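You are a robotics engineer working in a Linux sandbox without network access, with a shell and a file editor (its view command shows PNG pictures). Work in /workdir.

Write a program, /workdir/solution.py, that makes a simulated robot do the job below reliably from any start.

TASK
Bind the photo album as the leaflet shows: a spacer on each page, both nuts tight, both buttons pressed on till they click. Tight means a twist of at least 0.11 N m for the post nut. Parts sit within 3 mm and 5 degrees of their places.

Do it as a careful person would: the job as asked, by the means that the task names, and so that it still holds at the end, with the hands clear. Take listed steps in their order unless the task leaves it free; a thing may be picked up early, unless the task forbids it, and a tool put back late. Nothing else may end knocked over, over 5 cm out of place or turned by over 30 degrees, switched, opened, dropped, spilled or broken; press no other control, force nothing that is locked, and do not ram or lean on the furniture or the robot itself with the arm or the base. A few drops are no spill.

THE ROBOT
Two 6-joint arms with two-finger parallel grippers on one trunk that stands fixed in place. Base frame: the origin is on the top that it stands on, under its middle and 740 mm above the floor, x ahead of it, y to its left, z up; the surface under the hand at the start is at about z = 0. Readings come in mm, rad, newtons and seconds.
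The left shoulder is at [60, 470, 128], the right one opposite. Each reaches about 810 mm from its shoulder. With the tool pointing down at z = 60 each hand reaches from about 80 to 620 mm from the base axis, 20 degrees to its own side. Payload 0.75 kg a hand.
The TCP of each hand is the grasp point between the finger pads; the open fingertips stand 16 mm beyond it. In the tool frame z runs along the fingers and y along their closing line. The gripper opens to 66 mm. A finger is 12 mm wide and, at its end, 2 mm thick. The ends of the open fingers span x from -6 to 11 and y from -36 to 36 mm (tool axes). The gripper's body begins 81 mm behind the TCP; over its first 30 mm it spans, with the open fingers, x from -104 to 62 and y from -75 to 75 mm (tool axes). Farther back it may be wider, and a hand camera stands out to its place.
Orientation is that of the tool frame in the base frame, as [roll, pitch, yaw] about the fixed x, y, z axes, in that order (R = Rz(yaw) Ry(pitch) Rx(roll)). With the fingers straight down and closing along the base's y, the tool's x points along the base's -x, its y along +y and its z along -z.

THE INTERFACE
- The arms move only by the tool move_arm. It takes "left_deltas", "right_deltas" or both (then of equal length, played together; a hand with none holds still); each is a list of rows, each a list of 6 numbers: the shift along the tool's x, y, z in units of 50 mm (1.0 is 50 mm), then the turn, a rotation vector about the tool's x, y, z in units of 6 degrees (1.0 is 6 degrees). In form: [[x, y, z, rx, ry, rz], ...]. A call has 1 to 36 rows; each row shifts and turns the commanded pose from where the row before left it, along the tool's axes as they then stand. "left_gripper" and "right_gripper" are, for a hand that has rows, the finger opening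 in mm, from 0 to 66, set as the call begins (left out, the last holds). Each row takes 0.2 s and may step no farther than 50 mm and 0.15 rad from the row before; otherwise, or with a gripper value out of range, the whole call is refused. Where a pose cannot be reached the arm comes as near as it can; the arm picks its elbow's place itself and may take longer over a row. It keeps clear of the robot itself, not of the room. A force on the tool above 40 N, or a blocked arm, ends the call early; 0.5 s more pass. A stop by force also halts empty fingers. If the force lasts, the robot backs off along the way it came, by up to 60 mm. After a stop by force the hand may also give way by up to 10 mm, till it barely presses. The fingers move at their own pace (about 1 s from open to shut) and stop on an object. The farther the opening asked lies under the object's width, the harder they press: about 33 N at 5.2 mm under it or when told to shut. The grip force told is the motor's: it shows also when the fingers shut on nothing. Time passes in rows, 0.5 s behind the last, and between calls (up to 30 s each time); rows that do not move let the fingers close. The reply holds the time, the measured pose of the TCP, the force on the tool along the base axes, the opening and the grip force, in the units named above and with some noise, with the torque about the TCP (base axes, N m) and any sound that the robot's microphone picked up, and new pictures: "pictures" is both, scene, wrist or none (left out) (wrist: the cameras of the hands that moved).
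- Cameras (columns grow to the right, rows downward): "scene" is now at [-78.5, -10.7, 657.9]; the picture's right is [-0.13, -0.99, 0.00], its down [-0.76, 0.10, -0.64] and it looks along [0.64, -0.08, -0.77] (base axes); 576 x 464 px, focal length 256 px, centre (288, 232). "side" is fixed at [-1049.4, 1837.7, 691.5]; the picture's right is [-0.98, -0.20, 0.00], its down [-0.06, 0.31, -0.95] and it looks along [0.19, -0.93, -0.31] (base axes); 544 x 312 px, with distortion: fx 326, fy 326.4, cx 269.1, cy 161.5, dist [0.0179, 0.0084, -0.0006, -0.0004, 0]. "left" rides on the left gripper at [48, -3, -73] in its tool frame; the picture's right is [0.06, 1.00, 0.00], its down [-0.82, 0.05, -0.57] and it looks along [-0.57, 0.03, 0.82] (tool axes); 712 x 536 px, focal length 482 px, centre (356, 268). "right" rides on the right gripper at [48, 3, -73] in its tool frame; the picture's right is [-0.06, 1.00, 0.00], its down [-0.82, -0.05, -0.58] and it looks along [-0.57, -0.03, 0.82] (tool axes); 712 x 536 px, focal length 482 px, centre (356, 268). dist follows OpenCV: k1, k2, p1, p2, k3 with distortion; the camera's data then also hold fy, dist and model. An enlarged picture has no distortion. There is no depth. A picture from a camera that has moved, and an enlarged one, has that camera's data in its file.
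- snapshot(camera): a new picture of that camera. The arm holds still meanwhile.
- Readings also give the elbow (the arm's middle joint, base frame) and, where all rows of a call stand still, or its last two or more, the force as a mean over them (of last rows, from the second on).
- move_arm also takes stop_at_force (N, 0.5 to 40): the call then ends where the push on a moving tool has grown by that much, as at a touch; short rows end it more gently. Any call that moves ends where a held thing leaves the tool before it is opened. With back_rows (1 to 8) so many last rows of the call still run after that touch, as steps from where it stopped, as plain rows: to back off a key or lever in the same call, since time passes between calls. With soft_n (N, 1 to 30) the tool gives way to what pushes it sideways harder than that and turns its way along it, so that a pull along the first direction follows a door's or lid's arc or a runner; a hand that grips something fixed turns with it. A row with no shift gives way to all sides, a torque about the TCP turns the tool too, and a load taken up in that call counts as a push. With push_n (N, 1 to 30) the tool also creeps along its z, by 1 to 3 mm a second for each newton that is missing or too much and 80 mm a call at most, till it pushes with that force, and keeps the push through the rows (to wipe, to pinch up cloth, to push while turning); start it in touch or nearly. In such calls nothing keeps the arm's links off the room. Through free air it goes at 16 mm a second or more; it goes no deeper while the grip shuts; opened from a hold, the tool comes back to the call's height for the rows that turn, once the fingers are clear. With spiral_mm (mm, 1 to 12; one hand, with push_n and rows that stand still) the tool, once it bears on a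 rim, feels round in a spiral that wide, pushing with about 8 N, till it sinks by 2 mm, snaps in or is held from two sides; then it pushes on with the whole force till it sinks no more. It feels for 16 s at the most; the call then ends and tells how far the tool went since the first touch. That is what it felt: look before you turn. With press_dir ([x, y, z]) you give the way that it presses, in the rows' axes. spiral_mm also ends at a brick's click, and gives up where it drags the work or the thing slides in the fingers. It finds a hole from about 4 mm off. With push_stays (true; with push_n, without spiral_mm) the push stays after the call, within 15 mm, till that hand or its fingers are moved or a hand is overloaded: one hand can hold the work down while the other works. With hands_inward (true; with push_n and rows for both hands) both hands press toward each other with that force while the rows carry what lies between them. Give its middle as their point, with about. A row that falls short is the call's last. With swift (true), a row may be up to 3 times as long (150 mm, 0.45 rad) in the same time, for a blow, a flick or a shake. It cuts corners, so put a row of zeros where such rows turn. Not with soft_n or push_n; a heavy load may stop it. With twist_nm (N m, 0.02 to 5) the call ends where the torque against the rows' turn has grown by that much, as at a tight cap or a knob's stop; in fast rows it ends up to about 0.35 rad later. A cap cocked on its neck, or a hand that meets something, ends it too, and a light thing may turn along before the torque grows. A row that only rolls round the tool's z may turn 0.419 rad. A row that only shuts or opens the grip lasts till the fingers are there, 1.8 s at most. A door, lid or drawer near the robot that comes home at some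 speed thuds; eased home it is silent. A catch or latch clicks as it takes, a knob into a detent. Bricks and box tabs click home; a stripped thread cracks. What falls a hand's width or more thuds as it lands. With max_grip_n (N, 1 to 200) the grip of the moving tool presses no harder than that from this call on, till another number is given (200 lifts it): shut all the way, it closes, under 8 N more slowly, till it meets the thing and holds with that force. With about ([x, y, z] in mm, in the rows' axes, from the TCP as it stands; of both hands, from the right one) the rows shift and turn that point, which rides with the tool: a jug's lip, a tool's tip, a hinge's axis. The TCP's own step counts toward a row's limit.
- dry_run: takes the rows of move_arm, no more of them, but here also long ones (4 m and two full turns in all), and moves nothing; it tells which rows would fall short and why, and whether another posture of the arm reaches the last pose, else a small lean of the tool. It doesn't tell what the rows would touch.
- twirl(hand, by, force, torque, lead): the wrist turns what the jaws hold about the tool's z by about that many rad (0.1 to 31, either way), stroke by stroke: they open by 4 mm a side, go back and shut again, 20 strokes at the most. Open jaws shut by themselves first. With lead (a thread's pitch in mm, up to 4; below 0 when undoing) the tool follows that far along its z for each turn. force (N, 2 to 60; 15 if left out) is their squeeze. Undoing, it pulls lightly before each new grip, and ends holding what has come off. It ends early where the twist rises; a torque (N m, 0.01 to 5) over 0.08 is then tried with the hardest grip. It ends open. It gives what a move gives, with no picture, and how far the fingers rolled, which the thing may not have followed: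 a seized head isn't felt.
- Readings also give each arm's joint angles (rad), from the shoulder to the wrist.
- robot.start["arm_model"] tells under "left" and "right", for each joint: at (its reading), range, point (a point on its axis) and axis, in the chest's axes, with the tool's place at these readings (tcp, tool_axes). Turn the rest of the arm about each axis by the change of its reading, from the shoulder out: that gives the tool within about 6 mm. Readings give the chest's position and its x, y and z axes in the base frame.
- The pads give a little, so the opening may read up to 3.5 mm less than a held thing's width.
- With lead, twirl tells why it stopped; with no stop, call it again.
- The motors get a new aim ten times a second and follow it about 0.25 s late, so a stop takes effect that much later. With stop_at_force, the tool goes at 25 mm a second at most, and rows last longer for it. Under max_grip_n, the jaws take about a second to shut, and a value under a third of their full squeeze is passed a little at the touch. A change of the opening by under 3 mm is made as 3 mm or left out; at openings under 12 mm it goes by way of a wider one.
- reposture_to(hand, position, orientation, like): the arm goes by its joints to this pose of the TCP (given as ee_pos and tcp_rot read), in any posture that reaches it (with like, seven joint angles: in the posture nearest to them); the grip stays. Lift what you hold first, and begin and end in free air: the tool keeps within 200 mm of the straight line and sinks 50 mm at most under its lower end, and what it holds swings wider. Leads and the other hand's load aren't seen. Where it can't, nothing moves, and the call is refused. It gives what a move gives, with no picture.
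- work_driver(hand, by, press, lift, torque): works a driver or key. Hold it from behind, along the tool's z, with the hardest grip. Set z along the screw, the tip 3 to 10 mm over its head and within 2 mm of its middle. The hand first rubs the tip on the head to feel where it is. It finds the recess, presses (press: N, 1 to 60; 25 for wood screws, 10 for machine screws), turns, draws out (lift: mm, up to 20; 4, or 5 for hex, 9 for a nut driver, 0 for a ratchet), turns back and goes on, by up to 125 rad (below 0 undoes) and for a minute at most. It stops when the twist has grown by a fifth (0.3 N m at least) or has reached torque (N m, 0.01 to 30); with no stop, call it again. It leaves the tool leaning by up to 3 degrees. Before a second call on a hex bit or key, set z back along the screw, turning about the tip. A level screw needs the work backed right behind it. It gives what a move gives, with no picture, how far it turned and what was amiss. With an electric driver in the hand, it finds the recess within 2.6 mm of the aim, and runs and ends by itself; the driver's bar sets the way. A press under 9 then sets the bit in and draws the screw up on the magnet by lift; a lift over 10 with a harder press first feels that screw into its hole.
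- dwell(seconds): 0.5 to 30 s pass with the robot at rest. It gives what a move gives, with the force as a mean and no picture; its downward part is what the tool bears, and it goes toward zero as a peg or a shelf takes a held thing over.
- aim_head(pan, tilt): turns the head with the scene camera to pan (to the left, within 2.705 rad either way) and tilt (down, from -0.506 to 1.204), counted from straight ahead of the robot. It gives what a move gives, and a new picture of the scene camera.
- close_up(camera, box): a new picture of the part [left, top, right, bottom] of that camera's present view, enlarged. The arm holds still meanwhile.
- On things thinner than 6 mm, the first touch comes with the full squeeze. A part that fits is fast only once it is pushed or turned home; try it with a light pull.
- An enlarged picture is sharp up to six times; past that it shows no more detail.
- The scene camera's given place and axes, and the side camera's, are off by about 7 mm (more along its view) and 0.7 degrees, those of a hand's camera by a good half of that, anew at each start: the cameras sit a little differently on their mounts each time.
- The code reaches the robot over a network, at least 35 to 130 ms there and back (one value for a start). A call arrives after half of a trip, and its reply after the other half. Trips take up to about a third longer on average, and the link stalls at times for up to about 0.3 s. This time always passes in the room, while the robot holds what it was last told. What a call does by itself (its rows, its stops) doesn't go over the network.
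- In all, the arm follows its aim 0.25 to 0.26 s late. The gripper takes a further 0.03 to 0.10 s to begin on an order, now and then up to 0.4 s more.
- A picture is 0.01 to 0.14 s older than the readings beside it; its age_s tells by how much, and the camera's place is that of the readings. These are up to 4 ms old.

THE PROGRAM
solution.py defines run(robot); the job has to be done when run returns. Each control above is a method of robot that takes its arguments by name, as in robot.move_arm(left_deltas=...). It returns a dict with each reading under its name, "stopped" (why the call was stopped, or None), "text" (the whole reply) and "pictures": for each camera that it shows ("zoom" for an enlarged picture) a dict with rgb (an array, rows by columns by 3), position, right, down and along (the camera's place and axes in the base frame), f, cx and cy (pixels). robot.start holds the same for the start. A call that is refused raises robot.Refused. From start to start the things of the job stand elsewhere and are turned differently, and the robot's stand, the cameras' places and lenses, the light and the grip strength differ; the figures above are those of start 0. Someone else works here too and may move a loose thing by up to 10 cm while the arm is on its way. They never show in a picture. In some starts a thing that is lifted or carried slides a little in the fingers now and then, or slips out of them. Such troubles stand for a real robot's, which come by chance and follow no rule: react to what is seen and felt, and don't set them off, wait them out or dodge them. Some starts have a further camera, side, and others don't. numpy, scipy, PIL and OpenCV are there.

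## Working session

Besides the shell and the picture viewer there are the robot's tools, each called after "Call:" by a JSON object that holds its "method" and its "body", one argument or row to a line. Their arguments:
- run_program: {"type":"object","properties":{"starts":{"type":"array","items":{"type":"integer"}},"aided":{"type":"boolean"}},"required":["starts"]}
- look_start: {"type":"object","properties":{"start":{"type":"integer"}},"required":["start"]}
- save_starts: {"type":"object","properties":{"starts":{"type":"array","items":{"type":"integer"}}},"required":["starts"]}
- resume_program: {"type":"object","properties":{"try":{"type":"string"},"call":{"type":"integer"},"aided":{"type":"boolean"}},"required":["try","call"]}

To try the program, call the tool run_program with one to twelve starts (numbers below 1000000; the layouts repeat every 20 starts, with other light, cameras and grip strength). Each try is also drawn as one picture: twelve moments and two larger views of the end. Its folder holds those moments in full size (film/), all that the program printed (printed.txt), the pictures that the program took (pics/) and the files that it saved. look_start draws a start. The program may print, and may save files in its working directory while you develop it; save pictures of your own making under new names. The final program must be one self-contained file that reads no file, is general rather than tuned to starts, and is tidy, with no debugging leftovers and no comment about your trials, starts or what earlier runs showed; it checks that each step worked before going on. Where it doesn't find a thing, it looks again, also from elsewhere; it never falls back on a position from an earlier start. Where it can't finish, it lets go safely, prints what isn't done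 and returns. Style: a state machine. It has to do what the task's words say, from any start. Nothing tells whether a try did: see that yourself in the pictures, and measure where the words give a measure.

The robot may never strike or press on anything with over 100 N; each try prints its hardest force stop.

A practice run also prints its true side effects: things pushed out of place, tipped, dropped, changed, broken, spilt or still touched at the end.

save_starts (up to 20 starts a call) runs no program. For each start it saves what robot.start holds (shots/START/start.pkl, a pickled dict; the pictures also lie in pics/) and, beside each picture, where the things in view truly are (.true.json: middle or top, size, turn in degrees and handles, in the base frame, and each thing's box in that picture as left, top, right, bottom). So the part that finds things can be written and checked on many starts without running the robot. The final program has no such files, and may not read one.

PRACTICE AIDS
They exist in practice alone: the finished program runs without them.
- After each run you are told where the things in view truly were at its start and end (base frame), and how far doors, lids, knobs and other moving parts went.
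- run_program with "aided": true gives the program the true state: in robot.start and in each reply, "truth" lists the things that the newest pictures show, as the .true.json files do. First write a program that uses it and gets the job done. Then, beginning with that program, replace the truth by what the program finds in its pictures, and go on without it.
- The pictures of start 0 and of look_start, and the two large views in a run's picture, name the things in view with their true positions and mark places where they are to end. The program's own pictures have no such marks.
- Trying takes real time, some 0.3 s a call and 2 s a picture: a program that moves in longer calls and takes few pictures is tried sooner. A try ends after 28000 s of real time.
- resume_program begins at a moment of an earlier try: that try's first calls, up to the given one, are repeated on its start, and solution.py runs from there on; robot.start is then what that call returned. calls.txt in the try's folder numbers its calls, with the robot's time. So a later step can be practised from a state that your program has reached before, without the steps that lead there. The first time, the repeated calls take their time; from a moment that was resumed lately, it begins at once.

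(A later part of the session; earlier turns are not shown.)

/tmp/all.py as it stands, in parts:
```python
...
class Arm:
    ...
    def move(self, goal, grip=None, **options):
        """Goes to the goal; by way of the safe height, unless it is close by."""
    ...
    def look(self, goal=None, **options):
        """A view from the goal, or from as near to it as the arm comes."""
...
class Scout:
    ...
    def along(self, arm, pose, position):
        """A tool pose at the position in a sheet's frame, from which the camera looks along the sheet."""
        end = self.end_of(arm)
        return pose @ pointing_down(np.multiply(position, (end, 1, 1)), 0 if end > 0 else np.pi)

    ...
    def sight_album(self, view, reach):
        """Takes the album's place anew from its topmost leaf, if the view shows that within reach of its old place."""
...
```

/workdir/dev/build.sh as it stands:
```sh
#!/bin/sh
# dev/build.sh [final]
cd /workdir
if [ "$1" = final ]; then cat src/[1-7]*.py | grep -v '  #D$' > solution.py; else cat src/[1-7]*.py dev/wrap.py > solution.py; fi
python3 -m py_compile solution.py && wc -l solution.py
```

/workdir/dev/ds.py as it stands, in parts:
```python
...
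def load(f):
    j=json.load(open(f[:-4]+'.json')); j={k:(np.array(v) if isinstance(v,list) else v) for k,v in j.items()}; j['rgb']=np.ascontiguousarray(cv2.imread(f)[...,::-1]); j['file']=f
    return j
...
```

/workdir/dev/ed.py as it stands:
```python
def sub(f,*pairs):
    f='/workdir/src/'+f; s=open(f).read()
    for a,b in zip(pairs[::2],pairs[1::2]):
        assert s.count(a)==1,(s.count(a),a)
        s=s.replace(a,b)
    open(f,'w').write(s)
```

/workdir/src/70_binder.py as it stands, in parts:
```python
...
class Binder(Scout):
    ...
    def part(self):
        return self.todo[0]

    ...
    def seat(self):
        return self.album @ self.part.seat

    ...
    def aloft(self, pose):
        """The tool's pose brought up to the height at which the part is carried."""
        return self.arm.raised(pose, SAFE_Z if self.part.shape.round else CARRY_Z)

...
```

```bash
cd /workdir; cat src/70_binder.py | head -420
```

```text
# ---------------------------------------------------------------- the job

class State(Enum):
    CALIBRATE = auto()      # find the album and learn the arms' errors from it
    SURVEY = auto()         # look over the table
    LOCATE = auto()         # find the part whose turn it is
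    PICK = auto()
    SET_DOWN = auto()       # lay it down again, for the other hand or for a better grip
    THREAD = auto()         # bring it onto its posts or its stud
    LOWER = auto()          # slide a sheet down the posts and let go
    RUN_DOWN = auto()       # turn a nut until it bears
    TIGHTEN = auto()
    PRESS = auto()          # press a held button on
    PUSH = auto()           # push down with the fingertips what stands too high
    CHECK = auto()          # look whether the part is where it belongs
    RECOVER = auto()
    FINISH = auto()
    DONE = auto()


MOST_SETBACKS = 10          # for one part; laying it down again counts as one
STROKE = 2.75               # the wrist turns a nut from this twist to its opposite
TIGHT = 0.11                # N m
TORQUES = (0.17, 0.17, 0.16, 0.15)      # at which the last turns of a nut aim, to leave a margin
CARRY_Z = 175.0             # from this height a sheet that hangs down in the fingers still clears the racks
# Ways in which a sheet may have slid or sagged about the fingertips, and in which a nut or a button may have slid.
SHEET_SLIDES = [about_pads(shift(x, 0, z) @ turn(y=sag * DEG)) for x in (0, 7, -7)
                for sag, z in ((0, 0), (0, 4), (-4, 0), (4, 0), (-9, 0), (9, 0), (15, 0), (22, 0), (30, 0))]
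ROUND_SLIDES = [shift(x, 0, z) for z in (0, -4, 4) for x in (0, 4, -4)]


class Binder(Scout):
    """The state machine: each state is a method of its name that gives the next state."""

    def __init__(self, robot):
        super().__init__(robot)
        self.todo = leaflet()
        self.held = None        # the part's pose in the tool frame, while it is carried
        self.close_views = []   # of the part, before it is taken
        self.offered = False    # whether it has been brought to its seat since it was last found
        self.setbacks = 0

    @property
    def part(self):
        return self.todo[0]

    @property
    def seat(self):
        return self.album @ self.part.seat

    @property
    def tips(self):
        """The height of the posts or the stud that the part goes on."""
        return STUD_Z if self.part.shape is BUTTON else POST_Z

    def run(self):
        state = State.CALIBRATE
        while state is not State.DONE:
            D('==', state.name, self.part.name if self.todo else '', 'clock', self.arm.reply['clock'])  #D
            try:
                state = getattr(self, state.name.lower())()
            except (Setback, self.robot.Refused, np.linalg.LinAlgError) as setback:
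                print('%s, %s: %s' % (self.part.name, state.name.lower(), setback))
                D('SETBACK', setback)  #D
                self.setbacks += 1
                state = State.RECOVER if self.setbacks <= MOST_SETBACKS + 2 else State.FINISH

    def calibrate(self):
        self.find_album()
        self.face_posts([self.calibrate_arm(arm) for arm in self.arms[::-1]])
        return State.SURVEY

    def survey(self):
        self.sweep()
        return State.LOCATE

    def locate(self):
        self.close_views = self.find(self.part) if self.setbacks <= MOST_SETBACKS else []
        if not self.close_views:
            return State.FINISH
        self.offered = self.is_on(self.part.place)
        self.setbacks += self.offered
        return State.CHECK if self.offered else State.PICK

    def is_on(self, pose):
        """Whether the part, at this pose, is on its posts or its stud."""
        offsets = apply(pose, self.part.shape.holes) - apply(self.seat, self.part.shape.holes)
        tips = self.tips - self.seat[2, 3] + self.part.shape.height
        return norm(offsets[:, :2], axis=1).max() < 3.5 and -3 < offsets[:, 2].max() < tips - 1

    # ------------------------------------------------------------ taking and carrying

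    def clutter_beside(self, yaws):
        """For each yaw of the tool, how much the ground under the open fingers differs from that under the part."""
        shape, place = self.part.shape, self.part.place
        bottom = max(place[2, 3] - shape.height, 0)
        patch = [(x, side * (shape.width / 2 + y), 4)
                 for x in range(-9, 10, 3) for y in range(4, 13, 2) for side in (1, -1)]
        for view in self.close_views:
            view.hide(apply(place, shape.points * (1.15, 1.15, 1)))
        hues = hues_at(self.close_views, np.array([apply(level((*place[:2, 3], bottom), yaw), patch) for yaw in yaws]))
        return np.maximum(clutter(hues, self.bare if bottom < BOARD_Z / 2 else commonest(hues)) - 0.05, 0)

    def round_grasp(self):
        """The best tool pose for a nut or a button: the fingers come down on bare ground and clear the robot."""
        arm, part = self.arm, self.part
        shape, place, tilt = part.shape, part.place, tilt_of(part.place)
        hub = apply(place, (0, 0, -5 if shape is NUT else -2))
        inward = arm.bearing(place) + np.pi
        if tilt > 160 * DEG:
            options = [(inward + twist, lean * DEG) for lean in (30, 0) for twist in np.arange(-2.7, 2.8, 0.3)]
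        elif tilt > 8 * DEG:
            way = np.arctan2(place[1, 2], place[0, 2])
            options = [(way + flip, sign * lean) for flip, sign in ((0, -1), (np.pi, 1))
                       for lean in (min(tilt, 20 * DEG), 0, -15 * DEG)]
        else:
            options = [(inward + twist, lean * DEG) for lean in (0, 15, 22, 30) for twist in np.arange(-2.7, 2.8, 0.3)]
        grasps = [pointing_down(hub, yaw) @ turn(y=lean) @ shift(*(3.5 * UP - PAD)) for yaw, lean in options]
        ground = apply(place, shape.points)[:, 2].min()
        grasps = [shift(z=max(ground - 1.5 - apply(grasp, FINGER[:2])[:, 2].min(), 0)) @ grasp for grasp in grasps]
        costs = 6 * self.clutter_beside([yaw for yaw, _ in options]) * (abs(np.sin(tilt)) < 0.14)
        for index, grasp in enumerate(grasps):
            costs[index] += 2 * (not self.roomy(grasp))
            costs[index] += 0.02 * abs(arm.twist_at(grasp)) + 1.5 * (np.pi - tilt_of(inv(place) @ grasp))
            costs[index] += 0.3 * sum(norm(step_between(miss, grasp)[3:] * (4, 4, 1)) < 0.7 for miss in part.misses)
        for index in np.argsort(costs):
            beyond = shift(12 * np.cos(inward), 12 * np.sin(inward), -8) @ grasps[index]
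            if arm.reaches(grasps[index]) and arm.clears(arm.raised(beyond), beyond):
                D('grasp', costs, index, np.degrees(options[index]))  #D
                return grasps[index]
        raise OutOfReach(arm.hand)

    def approach_round(self):
        """Brings the open fingers close over a nut or a button and looks once more; gives the grasp."""
        arm, part, grasp = self.arm, self.part, self.round_grasp()
        part.misses += (grasp,)
        arm.move(arm.raised(grasp), grip=part.shape.width + 14)
        view = arm.look(shift(z=24) @ grasp, pace=20)
        fit = fit_shape([view], part.shape, part.colour, part.place, spread(2, 0.5, 1, 1), 3)
        D('last look', fit.support, fit.count, fmt(step_between(part.place, fit.pose)))  #D
        if not fit.sure(0.4, 12) or apart(fit.pose, part.place) > 3.5:
            raise Setback('it is no longer there')
        return grasp

    def pick(self):
        arm, part, shape = self.arm, self.part, self.part.shape
        if shape.round:
            slack = {NUT: 6.3, BUTTON: 3.3}[shape] if part.misses else 2.5      # after a miss, a shallow grip will do
            grasp = self.approach_round()
        else:
            slack, grasp = shape.height + 3.2, self.sheet_grasp(arm, part, part.place)
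            part.misses += (grasp,)
        arm.descend(grasp, PAD, 1.2)
        D('down', arm.offset(grasp, PAD), arm.force)  #D
        if arm.offset(grasp, PAD)[2] > slack:
            arm.withdraw(12)
            raise Setback('the fingers do not come down beside it')
        arm.grip(shape.width - (4.5 if shape.round else 3.5))
        D('shut', arm.width, arm.squeeze, arm.offset(grasp, PAD))  #D
        if not arm.holds(shape.width):
            raise Setback('the fingers have not taken it')
        self.held, part.misses, arm.clicks = inv(arm.pose) @ part.place, (), 0
        if shape.round:
            slant = np.arctan2(-self.held[0, 2], -self.held[2, 2])
            self.held = shift(self.held[0, 3], 0, self.held[2, 3]) @ turn(y=slant) @ pointing_down((0, 0, 0), 0)
        arm.withdraw(20)
        if not arm.holds(shape.width):
            raise Setback('it has left the fingers')
        arm.glide(self.aloft(grasp), pace=25)
        if not shape.round:
            self.inspect_held()
        if self.askew or (shape.round and arm is not self.arm_for(part)):
            self.setbacks += 1
            return State.SET_DOWN
        return State.THREAD

    def aloft(self, pose):
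        """The tool's pose brought up to the height at which the part is carried."""
        return self.arm.raised(pose, SAFE_Z if self.part.shape.round else CARRY_Z)

    @property
    def askew(self):
        """Whether the part leans too much in the fingers to be mounted."""
        return np.pi - tilt_of(self.held) > (6 if self.part.shape.round else 8) * DEG

    def inspect_held(self, goal=None):
        """Sees how the part sits in the fingers, from the goal if one is given; gives the view."""
        arm, part, shape = self.arm, self.part, self.part.shape
        view = arm.look(goal, pace=12) if goal is not None else arm.look()
        if not arm.holds(shape.width):
            raise Setback('it has left the fingers')
        guess = arm.pose @ self.held
        if shape.round:
            guesses = [guess @ slide for slide in ROUND_SLIDES]
            fit = best_fit([view], shape, part.colour, guesses, spread(2, 2, 0.3, 1), 2.5)
            fit.pose = pose_of(fit.pose[:3, 3], guess[:3, :3])
        else:
            guesses = [arm.pose @ slide @ self.held for slide in SHEET_SLIDES]
            fit = best_fit([view], shape, part.colour, guesses, spread(3, 2, 3, 2), 3)
        D('held', fit.support, fit.count, fit.keys, fmt(step_between(guess, fit.pose)), arm.width, arm.squeeze)  #D
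        if not (fit.sure(0.55, 15) if shape.round else fit.sure(0.55, 35) and fit.keys > 0.2):
            raise Setback('it is not seen in the fingers')
        self.held = inv(arm.pose) @ fit.pose
        view.hide(apply(fit.pose, shape.points))
        return view

    def bring_between(self):
        """Brings a nut or a button over a spot between the hands, as upright as the hand can lean; gives the goal."""
        arm, shape = self.arm, self.part.shape
        spot, middle = self.free_spot(shape, self.held), apply(self.held, (0, 0, -shape.height / 2))
        lean = np.clip(np.arctan2(self.held[0, 2], -self.held[2, 2]), -48 * DEG, 35 * DEG)
        goals = [arm.upright(spot, twist) @ turn(y=share * lean) @ shift(*-middle)
                 for share in (1, 0.7, 0) for twist in (0, 1.5, -1.5, 0.8, -0.8)]
        goals = [shift(z=-apply(goal @ self.held, shape.points)[:, 2].min()) @ goal for goal in goals]
        goal = next((goal for goal in goals
                     if self.roomy(goal) and arm.reaches(goal) and arm.reaches(shift(z=50) @ goal)), goals[-5])
        self.part.place = level(spot + UP * shape.height)
        arm.move(self.aloft(goal))
        arm.move(shift(z=24) @ goal, pace=20)
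        return goal

    def bring_back(self):
        """Brings a sheet over the place where it lay; gives the goal.

        The hand comes down in an arc about the place of the sheet's far end, so that this end lands there
        however far it hangs down.
        """
        arm, part, arc = self.arm, self.part, []
        part.place = part.home if arm.reaches(part.home @ inv(self.held)) else levelled(part.place)
        goal = part.place @ inv(self.held)
        span = (part.place[:3, 3] - apply(goal, PAD)) * (1, 1, 0)
        span *= 1 + part.shape.length / 2 / norm(span)
        for angle in np.linspace(75, 10, 5) * DEG:
            upright = pose_of(span * (1 - np.cos(angle)) + UP * norm(span) * np.sin(angle)) @ goal
            poses = [upright @ about_pads(turn(y=share * (10 * DEG - angle))) for share in (0.8, 0.55, 0.3, 0)]
            arc += [pose for pose in poses if arm.reaches(pose)][:1]
        for pose in [self.aloft(arc[0] if arc else goal)] + arc:
            arm.glide(pose, pace=20)
        return goal

    def set_down(self):
        arm, shape = self.arm, self.part.shape
        rise = (self.aloft(arm.pose) - arm.pose)[2, 3]
        if rise > 12:
            arm.withdraw(rise)
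        goal, slack = (self.bring_between(), 0.5) if shape.round else (self.bring_back(), 3.0)
        arm.descend(goal, apply(self.held, (0, 0, -shape.height / 2)), slack)
        D('set', arm.offset(goal, PAD), arm.force, tilt_of(arm.pose) / DEG, tilt_of(arm.pose @ self.held) / DEG, arm.twist)  #D
        self.let_go(30)
        return State.LOCATE

    def let_go(self, rise):
        self.held = None
        self.arm.withdraw(rise, self.part.shape.width + 13)

    # ------------------------------------------------------------ mounting

    def thread(self):
        arm, part, shape = self.arm, self.part, self.part.shape
        if shape.round:
            arm.move(self.along(arm, self.album, (62, part.seat[1, 3] / 2, 105)))
        else:
            arm.move(self.aloft(self.seat @ inv(self.held)))
        view = self.inspect_held()
        if shape.round:
            self.sight_album(view, 4)
        self.insist_on_level()
        on_tips = shift(z=self.tips + shape.height - self.seat[2, 3]) @ self.seat
        if shape.round:
            ways = [on_tips @ turn(z=way + np.pi / 2 * (shape is BUTTON)) for way in (0, np.pi)]
            on_tips = min(ways, key=lambda pose: abs(arm.twist_at(pose)))
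        arm.move(shift(z=36) @ on_tips @ inv(self.held), pace=25)
        for _ in range(7):
            before = apply(self.held, shape.holes)
            self.inspect_held(shift(z=17) @ on_tips @ inv(self.held))
            self.insist_on_level()
            if abs(apply(self.held, shape.holes) - before).max() < 3 and self.feel_on(on_tips):
                return {NUT: State.RUN_DOWN, BUTTON: State.PRESS}.get(shape, State.LOWER)
        raise Setback('it does not go on')

    def insist_on_level(self):
        if self.askew:
            raise Setback('it has tilted in the fingers')

    def feel_on(self, on_tips):
        """Lowers the held part past the tips and tells whether it has gone on; if not, lifts it off again.

        While only one hole of a sheet is on, the sheet is swung a little about that one.
        """
        arm, shape = self.arm, self.part.shape
        self.offered, pivot = True, shape.holes.mean(0)
        for depth, swing in ((3.0, 0), (6.0, 0.5), (9.0, -0.5)):
            goal = on_tips @ shift(*pivot) @ turn(z=swing * DEG) @ shift(*-pivot) @ inv(self.held)
            arm.descend(shift(z=-depth - 1) @ goal, apply(self.held, pivot), 1.0)
            self.inspect_held()
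            offsets = apply(arm.pose @ self.held, shape.holes) - apply(on_tips, shape.holes)
            on = (offsets[:, 2] < (0 if shape is BUTTON else -2)) & (norm(offsets[:, :2], axis=1) < 3)
            D('  holes', offsets.ravel(), on, arm.force, arm.clicks)  #D
            if on.all() or arm.clicks:
                return True
            if not on.any() or arm.force[2] > 9:
                break
            pivot = shape.holes[on.argmax()]
        D('STALL')  #D
        arm.withdraw(4 - min(offsets[:, 2].min(), 0))
        return False

    def lower(self):
        arm, shape = self.arm, self.part.shape
        goal, middle = self.seat @ inv(self.held), apply(self.held, shape.holes.mean(0))
        clearance = 5.5 if shape is SPACER else 2.5     # the fingertips stay above the pile and its photos
        goal = shift(z=max(0, self.seat[2, 3] - shape.height + clearance - apply(goal, PAD)[2])) @ goal
        self.held, self.part.place = None, self.seat    # whatever happens from here on, it stays on the posts
        arm.descend(goal, middle, 2.0, force=8, loose=0.7)
        D('lowered', arm.offset(goal, middle), arm.force)  #D
        self.let_go(25)
        return State.CHECK

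    def grip_nut(self):
        """Lets go of the nut, rolls the wrist back above it and grips it hard again."""
        arm, clear = self.arm, POST_Z + 11
        self.part.place, self.held = self.seat, None
        for attempt in range(4):
            arm.withdraw(max(clear - apply(arm.pose, PAD)[2], 0), NUT.width + 18)
            if attempt == 0:
                arm.roll(arm.twist - STROKE - 0.05)
                arm.drags.append(abs(arm.torque))
            goal = pointing_down(np.r_[self.seat[:2, 3], COVER_Z + 5.5], yaw_of(arm.pose)) @ shift(*-PAD)
            if norm(arm.offset(goal, PAD)[:2]) > 3 or tilt_of(inv(goal) @ arm.pose) > 1.5 * DEG:
                arm.glide(shift(z=clear + 3 - apply(goal, PAD)[2]) @ goal)
            arm.descend(goal, PAD, 1.5)
            offset = arm.offset(goal, PAD)
            D('  regrip', offset, tilt_of(inv(goal) @ arm.pose) / DEG, arm.force)  #D
            if norm(offset[:2]) < 2 and -3.5 < offset[2] < 2:
                arm.grip(0)
                if not arm.holds(NUT.width):
                    raise Setback('the fingers have not taken it')
                return
        raise Setback('the fingers do not come down beside it')

    def turn_nut(self, angle, pace, torque):
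        """Turns the nut with a light push; tells whether it has resisted with that torque."""
        stopped = self.arm.roll(angle, pace, twist_nm=torque, push_n=3, about=[PAD[0], 0, 0])
        D('  turned', self.arm.twist, torque, self.arm.reply[self.arm.hand + '_wrist_torque'], self.arm.width, self.arm.squeeze, apply(self.arm.pose, PAD) - self.seat[:3, 3])  #D
        if stopped and 'torque' not in stopped:
            raise Setback(stopped)
        return bool(stopped)

    def run_down(self):
        for _ in range(12):
            self.grip_nut()
            if self.turn_nut(self.arm.twist + STROKE, 0.3, TIGHT):
                return State.TIGHTEN
        raise Setback('it turns and turns')

    def tighten(self):
        """Slow turns from fresh grips measure the twist like a torque wrench, up to where the fingers slip."""
        arm, twists = self.arm, []
        for torque in TORQUES:
            self.grip_nut()
            twists.append(torque if self.turn_nut(0.7, 0.05, torque) else arm.torque - np.median(arm.drags))
            D('  twist', twists[-1], torque, np.median(arm.drags))  #D
            if twists[-1] == torque or twists[-1] > 0.2:
                break
        else:
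            if np.mean(twists) < 0.06:
                raise Setback('it still runs free')
        self.part.fast = True
        self.let_go(20)
        return State.CHECK

    def press_until_click(self, grip):
        for force in (14, 26):
            if not self.arm.clicks:
                self.arm.play([STILL] * 10, grip, push_n=force)
                D('  pressed', force, apply(self.arm.pose, PAD) - self.seat[:3, 3], self.arm.reply[self.arm.hand + '_wrist_force'], self.arm.clicks)  #D
        self.part.fast = self.part.fast or self.arm.clicks > 0

    def press(self):
        self.held, self.part.place = None, self.seat
        self.press_until_click(0)
        self.let_go(20)
        return State.CHECK

    def push(self):
        part, shape = self.part, self.part.shape
        ends = apply(part.place, shape.holes)
        spot = ends.mean(0) + 0.75 * (ends[ends[:, 2].argmax()] - ends.mean(0))
        arm = self.use(min(self.arms, key=lambda arm: arm.distance(pose_of(spot))))
        yaw = yaw_of(self.along(arm, self.album, (0, 0, 0)))
        goal = pointing_down(np.r_[spot[:2], self.seat[2, 3]], yaw) @ shift(*-PAD)
        part.pushes += 1
        arm.grip(0)
        arm.move(shift(z=part.place[2, 3] - self.seat[2, 3] + 22) @ goal)
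        arm.descend(goal, PAD, 1.5, force=8)
        if shape is BUTTON:
            self.press_until_click(None)
        arm.withdraw(25)
        return State.CHECK

    # ------------------------------------------------------------ checking

    def sight_seat(self):
        """The part as it is seen on its posts or its stud, or None."""
        part, shape = self.part, self.part.shape
        arm = self.use(self.arm_for(part)) if shape.round else self.arm
        if shape.round:
            guesses, sigma = [shift(z=z) @ self.seat for z in (0, 4)], spread(1, 3, 0.5, 1)
            positions = [(abs(part.seat[0, 3]) + 12, part.seat[1, 3], z) for z in (72, 95)]
        else:
            spine = shift(*shape.holes.mean(0))
            heights, sigma = np.arange(0, POST_Z - self.seat[2, 3] + 5, 6), spread(2, 3, 3, 1)
            guesses = [shift(z=z) @ self.seat @ spine @ turn(roll * DEG, pitch * DEG) @ inv(spine)
                       for roll in (0, 10, 20) for z in heights for pitch in (0, 4, -4)]
            positions = [(x, part.seat[1, 3], z + part.seat[2, 3]) for x, z in ((63, 88), (80, 115))]
        for position in positions:
            view = arm.look(self.along(arm, self.album, position), grip=OPEN)
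            fit = best_fit([view], shape, part.colour, guesses, sigma, 3)
```

```bash
cd /workdir; sed -n 420,481p src/70_binder.py; cat src/50_arm.py
```

```text
            fit = best_fit([view], shape, part.colour, guesses, sigma, 3)
            D('seat', fit.support, fit.count, fit.keys, fit.colour, fmt(step_between(self.seat, fit.pose)))  #D
            if self.believes(part, fit) and self.is_on(fit.pose):
                return fit.pose
        self.sight_album(view, 100)
        return None

    def check(self):
        part, shape = self.part, self.part.shape
        if self.setbacks > MOST_SETBACKS:
            return State.FINISH
        pose = self.sight_seat()
        if pose is None and not part.fast:
            self.setbacks += 1
            return State.LOCATE
        part.place = pose = self.seat if pose is None else pose
        high = (apply(pose, shape.holes) - apply(self.seat, shape.holes))[:, 2].max()
        if shape is NUT and (not part.fast or high > 2):
            self.setbacks += 1
            return State.RUN_DOWN
        if part.pushes < 2 and (not part.fast if shape is BUTTON else high > 4):
            return State.PUSH
        if shape is BUTTON and not part.fast and high > 1:
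            raise Setback('it has not clicked')
        if not shape.round:
            self.follow_album(part, pose, 0.5)
        self.mounted.append(self.todo.pop(0))
        self.setbacks, self.offered = 0, False
        return State.LOCATE if self.todo else State.FINISH

    def recover(self):
        arm, part = self.arm, self.part
        if not self.views:
            return State.CALIBRATE
        if self.held is not None:
            if arm.holds(part.shape.width):
                return State.PRESS if part.shape is BUTTON and arm.clicks else State.SET_DOWN
            lost = arm.pose @ self.held
            part.place = level(np.r_[lost[:2, 3], BOARD_Z + part.shape.height], yaw_of(lost))
        self.held = None
        arm.withdraw(25, max(arm.width, part.shape.width) + 10)
        return State.CHECK if self.offered else State.LOCATE

    def finish(self):
        """Lets go of what is still held and takes both hands away."""
        arm = self.arm
        try:
            if self.held is not None and arm.holds(self.part.shape.width):
                arm.descend(shift(z=-arm.pose[2, 3]) @ arm.pose, PAD, 0.0)
            if arm.squeeze > 3:
                arm.grip(arm.width + 14)
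                arm.withdraw(30)
            for each in sorted(self.arms, key=lambda each: each is not arm):
                self.use(each).park()
        except (Setback, self.robot.Refused) as setback:
            print('The hands may not be clear: %s' % setback)
        print('Not done: %s.' % ', '.join(part.name for part in self.todo) if self.todo else 'The album is bound.')
        return State.DONE


def run(robot):
    Binder(robot).run()

# ---------------------------------------------------------------- one arm

PLAY = np.array([4.5, 12.0, 7.0, 2.5, 1.5, 3.5]) * 1e-3     # half of each joint's dead band from friction
PAD = np.array([2.5, 0.0, 16.0])    # between the fingertips, in the tool frame
OPEN = 66.0
WRIST = 200.0       # from the wrist's middle to the TCP
SAFE_Z = 110.0      # at this height the hand clears all that lies on the table
STIFFNESS = 135e3   # N mm for each rad by which shoulder or elbow lags
STILL = np.zeros(6)
ROW_UNITS = np.repeat([50, 6 * DEG], 3)
FINGER = np.array([(-3, -0.5, 17.5), (10, -0.5, 17.5), (10, 3, 17.5), (-6, 0, -2), (13, 0, -2), (-24, 4.5, -50),
                   (27, 4, -50), (27, 45, -40), (-24, 70, -55)])    # a finger's hull, from its pad
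HAND = np.array(list(itertools.product(np.linspace(-104, 62, 6), np.linspace(-75, 75, 6), (-78, -112)))
                + [(x, y, -z) for x, y in ((35, 0), (-35, 0), (0, 35), (0, -35)) for z in (150, 190, 230)])


def about_pads(motion):
    """The motion, in the tool frame, made about the point between the fingertips."""
    return shift(*PAD) @ motion @ shift(*-PAD)


def steps_along(poses):
    return np.array([step_between(a, b) for a, b in zip(poses, poses[1:])])


def in_rows(step, pace):
    """The step cut into equal rows that shift by no more than pace."""
    count = int(norm(step[:3]) / pace) + 1
    return [step / count] * count


class Arm:
    """Moves one hand to true poses, against the lag and friction of its joints."""

    def __init__(self, robot, hand):
        self.robot, self.hand = robot, hand
        self.side = 1 if hand == 'left' else -1
        self.chain = Chain(robot.start, hand)
        self.foot = self.chain.points[0]
        self.clicks = 0
        self.drags = []         # N m that the wrist has taken to roll in free air
        self.take(robot.start)
        self.command = self.read_pose
        self.calibration = Calibration(self.chain, inv(self.read_pose) @ camera_pose(robot.start['pictures'][hand]))
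        self.bias, self.cast, self.parked = np.zeros(6), np.zeros(3), False

    def take(self, reply):
        """Takes the readings of a reply."""
        self.reply = reply
        rotation = Rotation.from_euler('xyz', reply[self.hand + '_tcp_rot']).as_matrix()
        self.read_pose = pose_of(reply[self.hand + '_ee_pos'], rotation)
        coarse = np.array(reply[self.hand + '_joint angles'])[JOINTS]
        fine = self.chain.inverse(self.read_pose, coarse)
        self.angles = coarse if fine is None else fine
        self.width, self.squeeze = reply[self.hand + '_gripper_width'], reply[self.hand + '_gripper_force']
        self.force, self.torque = np.array(reply[self.hand + '_wrist_force']), reply[self.hand + '_wrist_torque'][2]
        self.clicks += any(sound in str(reply.get('heard')) for sound in ('snap', 'click'))

    @property
    def pose(self):
        return self.calibration.tool(self.angles)

    @property
    def twist(self):
        """How far the tool can roll forward before its wrist stands in the middle."""
        return self.side * self.angles[5]

    def holds(self, width):
        return self.squeeze > 3 and -4.5 < self.width - width < 0.6

    def bearing(self, pose):
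        return np.arctan2(pose[1, 3] - self.foot[1], pose[0, 3] - self.foot[0])

    def distance(self, pose):
        return norm(pose[:2, 3] - self.foot[:2])

    def twist_at(self, pose):
        return wrapped(yaw_of(pose) - self.bearing(pose) - np.pi)

    def upright(self, position, twist=0.0):
        """The pose with the fingers straight down at this position; untwisted, the camera looks outward."""
        return pointing_down(position, self.bearing(pose_of(position)) + np.pi + twist)

    def around(self, bearing, distance, z, lean=0.0):
        """A pose told from the arm's foot; the bearing counts toward the arm's own side."""
        way = self.side * bearing
        return self.upright(np.r_[self.foot[:2] + distance * np.array([np.cos(way), np.sin(way)]), z]) @ turn(y=lean)

    def angles_for(self, goal):
        """The readings at which the tool is truly at the goal; None if it is out of easy reach."""
        seed = np.array([-self.side * self.bearing(goal), 0.4, 1.3, 0, 1.44, self.side * self.twist_at(goal)])
        angles = self.chain.inverse(goal, seed, self.calibration.forward)
        margin = np.array([0.1, 0.05, 0.22, 0.1, 0.08, 0.12])
        low, high = self.chain.limits[:, 0] + margin, self.chain.limits[:, 1] - margin
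        low[4] = 0.3        # a wrist that stands straight cannot be steered
        return angles if angles is not None and np.all((low < angles) & (angles < high)) else None

    def reaches(self, goal):
        return self.angles_for(goal) is not None

    def raised(self, pose, z=SAFE_Z):
        """The pose brought up to the height z, or as far toward it as the arm reaches."""
        poses = (shift(z=rise) @ pose for rise in np.arange(z - pose[2, 3], 0, -8))
        return next((pose for pose in poses if self.reaches(pose)), pose)

    def waypoints(self, start, end, count):
        """Poses from start to end that swing round the arm's foot, with the wrist inside its range."""
        def polar(pose):
            twist = rotvec_of(inv(self.upright(pose[:3, 3])) @ pose)
            return np.r_[self.side * self.bearing(pose), self.distance(pose), pose[2, 3], twist]

        a, b = polar(start), polar(end)
        shares = np.arange(count + 1) / count
        shares = 0.5 * shares + 0.25 * (1 - np.cos(np.pi * shares))
        return [self.around(*point[:3]) @ turn(*point[3:]) for point in a + shares[:, None] * (b - a)]

    def clears(self, *goals):
        """Whether the hand can go through these poses without meeting the robot's own body."""
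        poses = [self.command]
        for goal in goals:
            angles = self.angles_for(goal)
            if angles is None:
                return False
            poses += self.waypoints(poses[-1], self.chain.forward(angles)[0], 6)[1:]
        reply = self.robot.dry_run(**{self.hand + '_deltas': (steps_along(poses) / ROW_UNITS).tolist()})
        return 'fall short' not in reply['text']

    def play(self, steps, grip=None, **options):
        """Plays steps of the commanded pose and keeps track of it; tells why the robot stopped early, or None."""
        self.parked = False
        if grip is not None:
            options[self.hand + '_gripper'] = float(np.clip(grip, 0, OPEN))
        pivot = shift(*options.get('about', ()))
        for first in range(0, len(steps), 36):
            part = np.asarray(steps[first:first + 36], float)
            self.take(self.robot.move_arm(**{self.hand + '_deltas': (part / ROW_UNITS).tolist()}, **options))
            if self.reply['stopped'] or 'out of reach' in self.reply['text']:
                self.command, self.bias = self.read_pose, np.zeros(6)
                return self.reply['stopped'] or 'out of reach'
            for step in part:
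                self.command = self.command @ pivot @ step_pose(step) @ inv(pivot)
        if 'push_n' in options:
            self.command = self.command @ shift(z=step_between(self.command, self.read_pose)[2] + 8)
        return None

    def glide(self, goal, pace=40.0, rest=0, **options):
        """Goes straight to the goal through free air, and learns from where the joints come to rest."""
        before, angles = self.angles, self.angles_for(goal)
        if angles is None:
            raise OutOfReach(self.hand)
        way = np.sign(angles - before) * (abs(angles - before) > 6e-4)
        aim = angles + self.bias + 0.85 * way * PLAY
        for count in itertools.count(1):
            steps = steps_along(self.waypoints(self.command, self.chain.forward(aim)[0], count))
            if norm(steps[:, :3], axis=1).max() <= pace and norm(steps[:, 3:], axis=1).max() <= 0.145:
                break
        stopped = self.play(list(steps) + [STILL] * rest, **options)
        if stopped:
            raise OutOfReach(self.hand) if stopped == 'out of reach' else Setback(stopped)
        lag = aim - self.angles
        moved = way * (self.angles - before) > 1.5e-3
        self.bias += 0.6 * moved * (lag - way * PLAY - self.bias)
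        self.bias += 0.8 * (np.clip(self.bias, lag - PLAY, lag + PLAY) - self.bias)

    def move(self, goal, grip=None, **options):
        """Goes to the goal; by way of the safe height, unless it is close by."""
        if apart(self.pose, goal) > 25 or abs(self.twist_at(goal) - self.twist) > 0.4:
            if self.pose[2, 3] < SAFE_Z - 25:
                self.glide(self.raised(self.pose), pace=25)
            if goal[2, 3] < SAFE_Z - 25:
                self.glide(self.raised(goal), grip=grip)
                options.setdefault('pace', 20)
        self.glide(goal, grip=grip, **options)

    def park(self):
        if not self.parked:
            self.move(pointing_down((250, self.side * 330, 190), np.pi))
            self.parked = True

    def sink(self, goal, point, depth, loose):
        """One step of a steady descent, which also steers the point of the tool to within loose of its place.

        The wrist does the steering, so that no big joint has to reverse.
        """
        lever = self.pose[:3, :3] @ (point + WRIST * UP)
        yaw = UP * np.clip(0.9 * wrapped(yaw_of(goal) - yaw_of(self.pose)), -0.05, 0.05)
        amiss = -self.offset(goal, point)[:2]
        amiss *= 0.9 * np.clip(norm(amiss) - loose, 0, 6) / max(norm(amiss), 1e-6)
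        swing = yaw + np.cross(UP, np.r_[amiss, 0] - np.cross(yaw, lever)) / lever[2]
        wrist = pose_of(apply(self.command, (0, 0, -WRIST)))
        end = shift(z=-depth) @ wrist @ turn(*swing) @ inv(wrist) @ self.command
        count = max(1, round(depth / 3.5))
        stopped = self.play([step_between(self.command, end) / count] * count)
        if stopped:
            raise Setback(stopped)

    def descend(self, goal, point, slack, force=5.0, loose=0.0):
        """Comes down on the goal until the point is within slack of its height.

        It ends sooner if the tool is held up with the force, or if its load gives way in the fingers.
        """
        height, width = self.offset(goal, point)[2], self.width
        for _ in range(20):
            if height < slack:
                break
            self.sink(goal, point, np.clip(height / 2.5, 3.0, 7.0), loose)
            before, height = height, self.offset(goal, point)[2]
            D('    sink', self.offset(goal, point), self.force)  #D
            if self.force[2] > force + 5 * (before - height > 1) or (self.squeeze > 3 and self.width < width - 1):
                break

    def relief(self):
        """The step that takes up the lag of shoulder and elbow, so that both begin to lift the tool together."""
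        pose, points, axes = self.chain.forward(self.angles)
        levers = np.cross(axes, apply(pose, (0, 0, -WRIST)) - points)[:3]
        lifting = np.sign(np.linalg.lstsq(levers.T, UP, rcond=None)[0])
        change = np.r_[0, (lifting * PLAY[:3] + levers @ self.force / STIFFNESS)[1:], 0, 0.004, 0]
        return step_between(pose, self.chain.forward(self.angles + np.clip(change, -0.06, 0.06))[0])

    def withdraw(self, height, grip=None):
        """Lifts the tool straight out of a touch, until it has risen by the height."""
        end = self.pose[2, 3] + height
        up = np.r_[self.command[2, :3], 0, 0, 0]
        steps = [STILL] * (grip is not None) + in_rows(self.relief(), 30)
        D('    rise from', self.pose[:3, 3], end, self.force, fmt(self.relief()))  #D
        for _ in range(6):
            self.play(steps + in_rows(up * max(end + 2 - self.pose[2, 3], 0), 12), grip)
            D('    rise', self.pose[:3, 3], self.force)  #D
            if self.pose[2, 3] > end - 1:
                break
            steps, grip = [], None

    def roll(self, angle, pace=0.41, **options):
        """Turns the tool about its z; tells why the robot stopped early, or None."""
        count = int(abs(angle) / pace) + 1
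        return self.play([(0, 0, 0, 0, 0, angle / count)] * count, **options)

    def grip(self, opening):
        self.play([STILL] * 4, opening)

    def offset(self, goal, points):
        """How points of the tool frame lie from their places at the goal."""
        return apply(self.pose, points) - apply(goal, points)

    def look(self, goal=None, **options):
        """A view from the goal, or from as near to it as the arm comes."""
        try:
            if goal is None:
                self.play([STILL] * 2, pictures='wrist', **options)
            else:
                self.move(goal, rest=2, pictures='wrist', **options)
        except OutOfReach:
            self.play([STILL] * 2, pictures='wrist')
        if self.hand not in (self.reply.get('pictures') or {}):
            self.take(self.robot.snapshot(camera=self.hand))
        view = View(self.reply['pictures'][self.hand], self.calibration.camera(self.angles), self.cast)
        for side in (1, -1):
            view.hide(apply(self.pose, (FINGER + (0, self.width / 2, 0)) * (1, side, 1)))
        return view
```

```bash
cd /workdir; ls runs | tail -15; ls runs/038_start143; grep -n -B12 -A6 "SETBACK a place" runs/038_start143/dbg.txt | cut -c1-220; grep -n "out of reach" runs/038_start143/calls.txt | cut -c1-600 | head
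```

```text
036_start101
037_start100
037_start101
038_start120
038_start122
038_start124
038_start127
038_start129
038_start130
038_start133
038_start139
038_start141
038_start143
038_start146
038_start155
calls.pkl
calls.txt
dbg.txt
film
film.png
pics
printed.txt
solution.py
140-[143]     sink [-0.36  0.39 20.83] [ 1.4 -0.4  2.5]
141-[144]     sink [ 0.58  0.13 13.32] [-0.2 -0.5  2.9]
142-[145]     sink [0.41 0.26 7.02] [ 0.9 -0.5  2.5]
143-[146]     sink [1.13 0.17 4.02] [ 1.1 -0.3  1.9]
144-[147]     sink [-0.14  0.71  1.31] [1.3 0.3 2.5]
145-[148]     sink [-0.26  0.74 -2.2 ] [-0.2  0.4  2.7]
146-[148] down [-0.26  0.74 -2.2 ] [-0.2  0.4  2.7]
147-[149] shut 13.4 18.5 [-0.48  0.29 -3.1 ]
148-[149]     rise from [355.5  368.89  26.96] 46.96 [ 1.1 -0.6  3.7] [-6.45 -2.71 -9.78  0.66 -1.63  0.02]
149-[150]     rise [355.19 368.29  49.18] [ 0.1 -0.1 -4.2]
150-[152] held 0.95 74 0.96 [ 0.26  0.02  0.2   0.22 -0.51 -0.15] 13.4 18.7
151-[152] == THREAD the spacer on the orange page clock 277.3
152:[153] SETBACK a place is out of the reach of the left hand
153-[153] == RECOVER the spacer on the orange page clock 280.9
154-[153] == SET_DOWN the spacer on the orange page clock 280.9
155-[160]     sink [ 2.37  0.27 17.62] [-1.2  0.1  1.1]
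156-[161]     sink [ 3.2  -0.51 11.32] [-0.4 -0.2  1.7]
157-[162]     sink [1.49 0.15 7.58] [ 0.2 -0.4  2.5]
158-[163]     sink [-0.35 -0.53  4.22] [ 0.1 -0.9  2.1]
```

```bash
cd /workdir; cat dev/wrap.py; cat dev/tr.py | head -40; sed -n 1,30p src/10_geom.py
```

```text
# ---- development wrapper
import pickle as _pk, traceback as _tb, time as _time
np.set_printoptions(precision=2,suppress=True,linewidth=220)
_LOG=open('dbg.txt','w'); _CALLS=[]
def D(*a): print('[%d]'%len(_CALLS),*[round(x,2) if isinstance(x,(float,np.floating)) else x for x in a],file=_LOG,flush=True)
def fmt(s): return np.r_[s[:3],np.degrees(s[3:])]
class _Spy:
    def __init__(s,r): s._r=r; s.start=r.start; s.Refused=r.Refused; s.last=r.start
    def __getattr__(s,n):
        f=getattr(s._r,n)
        def g(**k):
            r=f(**k); s.last=r
            _CALLS.append((n,k,{a:b for a,b in r.items() if a!='pictures'}))
            odd={a:b for a,b in r.items() if not a.startswith(('left','right','chest','head')) and a not in('clock','text','pictures','truth') and b is not None}
            if odd: D('  reply',n,odd)
            return r
        return g
_run=run
def run(robot):
    try: _run(_Spy(robot))
    except Exception: D(_tb.format_exc()); print(_tb.format_exc()[-700:])
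    finally: _pk.dump(_CALLS,open('calls.pkl','wb'))
import pickle,sys
C=pickle.load(open('/workdir/runs/%s/calls.pkl'%sys.argv[1],'rb')); a,b=int(sys.argv[2]),int(sys.argv[3]); pat=sys.argv[4]
last=None
for i,(n,k,r) in enumerate(C[a:b],a+1):
    T=[(t['name'],t.get('centre'),t.get('turn'),t.get('tilt')) for t in r.get('truth') or [] if pat in t['name']]
    if T and T!=last: print(i,T); last=T
"""Binds the photo album: pages and spacers, the front cover, two nuts and two buttons.

Lengths are in mm and angles in rad. A pose is a 4 x 4 matrix in the base frame.
"""
import itertools
from dataclasses import dataclass
from enum import Enum, auto

import cv2
import numpy as np
from numpy.linalg import inv, norm
from scipy.ndimage import gaussian_filter1d
from scipy.optimize import least_squares
from scipy.spatial.transform import Rotation

DEG = np.pi / 180
UP = np.array([0.0, 0.0, 1.0])


class Setback(Exception):
    """A step has not worked."""


class OutOfReach(Setback):
    def __init__(self, hand):
        super().__init__('a place is out of the reach of the %s hand' % hand)


# ---------------------------------------------------------------- poses
```

```bash
cd /workdir; python3 - <<'E'
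import pickle
C=pickle.load(open('runs/038_start143/calls.pkl','rb'))
for i in (151,152):
    n,k,r=C[i]
    print(i,n,{a:(len(b) if isinstance(b,list) else b) for a,b in k.items()})
    print(r['text'][:900]); print(r['left_joint angles'], r['left_ee_pos'])
E
```

```text
151 move_arm {'left_deltas': 2, 'pictures': 'wrist'}
clock: 277.3
left_ee_pos: [358.2, 364.5, 172.5]
left_tcp_rot: [3.138, -0.017, -3.098]
left_wrist_force: [-0.5, -0.5, -4.2]
left_mean force: [0.35, -0.4, -3.56]
left_wrist_torque: [-0.04, -0.06, -0.05]
left_gripper_width: 13.4
left_gripper_force: 18.7
left_joint angles: [0.339, -0.112, 0.0, 1.885, 0.003, 1.386, 0.38]
left_elbow: [84.0, 460.8, 432.9]
right_ee_pos: [244.3, -339.0, 188.3]
right_tcp_rot: [-3.106, 0.037, -3.113]
right_wrist_force: [0.1, -0.3, 0.3]
right_mean force: [0.19, 0.32, 0.16]
right_wrist_torque: [0.01, 0.02, 0.02]
right_gripper_width: 65.9
right_gripper_force: 0.0
right_joint angles: [0.661, -0.44, 0.0, 2.133, -0.049, 1.44, 0.641]
right_elbow: [1.8, -515.0, 425.0]
left joints allow a turn about the tool's z of: [3.316, -2.618]
chest position: [-0.1, -0.0, 128.0]
chest axes: [[1.0, 0.0, 0.0], [0.0, 1.0, 0.0], [0.0, 0.0, 1.0]]
head pan, tilt: [0.002, 0.902]
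[0.339, -0.112, 0.0, 1.885, 0.003, 1.386, 0.38] [358.2, 364.5, 172.5]
152 move_arm {'left_deltas': 14}
clock: 280.9
left_ee_pos: [402.5, 24.6, 143.3]
left_tcp_rot: [-3.126, -0.016, 1.654]
left_wrist_force: [-2.8, 5.4, 0.0]
left_wrist_torque: [-0.01, -0.03, 0.06]
left_gripper_width: 13.4
left_gripper_force: 19.2
left_joint angles: [0.913, 0.984, 0.0, 0.251, 0.005, 1.927, -0.572]
left_elbow: [233.0, 246.1, 243.9]
left hand out of reach, approached as far as the arm can: row 14 (row 14: the arm is stretched; short by 6.0 mm and 0.017 rad)
right_ee_pos: [244.3, -339.0, 188.3]
right_tcp_rot: [-3.106, 0.037, -3.113]
right_wrist_force: [0.4, -0.5, -0.8]
right_wrist_torque: [0.02, 0.04, 0.04]
right_gripper_width: 65.9
right_gripper_force: 0.1
right_joint angles: [0.661, -0.44, 0.0, 2.133, -0.049, 1.44, 0.641]
right_elbow: [1.8, -515.0, 425.0]
left joints allow a turn about the tool's z of: [2.443, -3.491]
chest position: [-0.1, -0.0, 128.0]
chest axes: [[1.0, 0.0, 0.0], [0.0, 1.0, 0.0], [0.0, 0.0
[0.913, 0.984, 0.0, 0.251, 0.005, 1.927, -0.572] [402.5, 24.6, 143.3]
```

```bash
cd /workdir/dev; export OMP_NUM_THREADS=1; python3 - <<'E'
from ed import sub
sub('70_binder.py',
"""            arm.move(self.along(arm, self.album, (62, part.seat[1, 3] / 2, 105)))
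        else:
            arm.move(self.aloft(self.seat @ inv(self.held)))
        view = self.inspect_held()
        if shape.round:
            self.sight_album(view, 4)
""",
"""            arm.move(self.along(arm, self.album, (62, part.seat[1, 3] / 2, 105)))
            self.sight_album(self.inspect_held(), 4)
        else:
            self.inspect_held(self.aloft(self.seat @ inv(self.held)), pace=40)
""",
"def inspect_held(self, goal=None):", "def inspect_held(self, goal=None, pace=12):",
"view = arm.look(goal, pace=12) if goal", "view = arm.look(goal, pace=pace) if goal")
E
cd /workdir; git diff 2>/dev/null | head -5; dev/build.sh; timeout 550 python3 dev/mock.py 0.04 2>&1 | tail -15
```

```text
1688 solution.py
the orange page, thread: it has left the fingers
the yellow page, thread: it has left the fingers
the red button, pick: it is no longer there
The album is bound.
605 825.5000000000343
```

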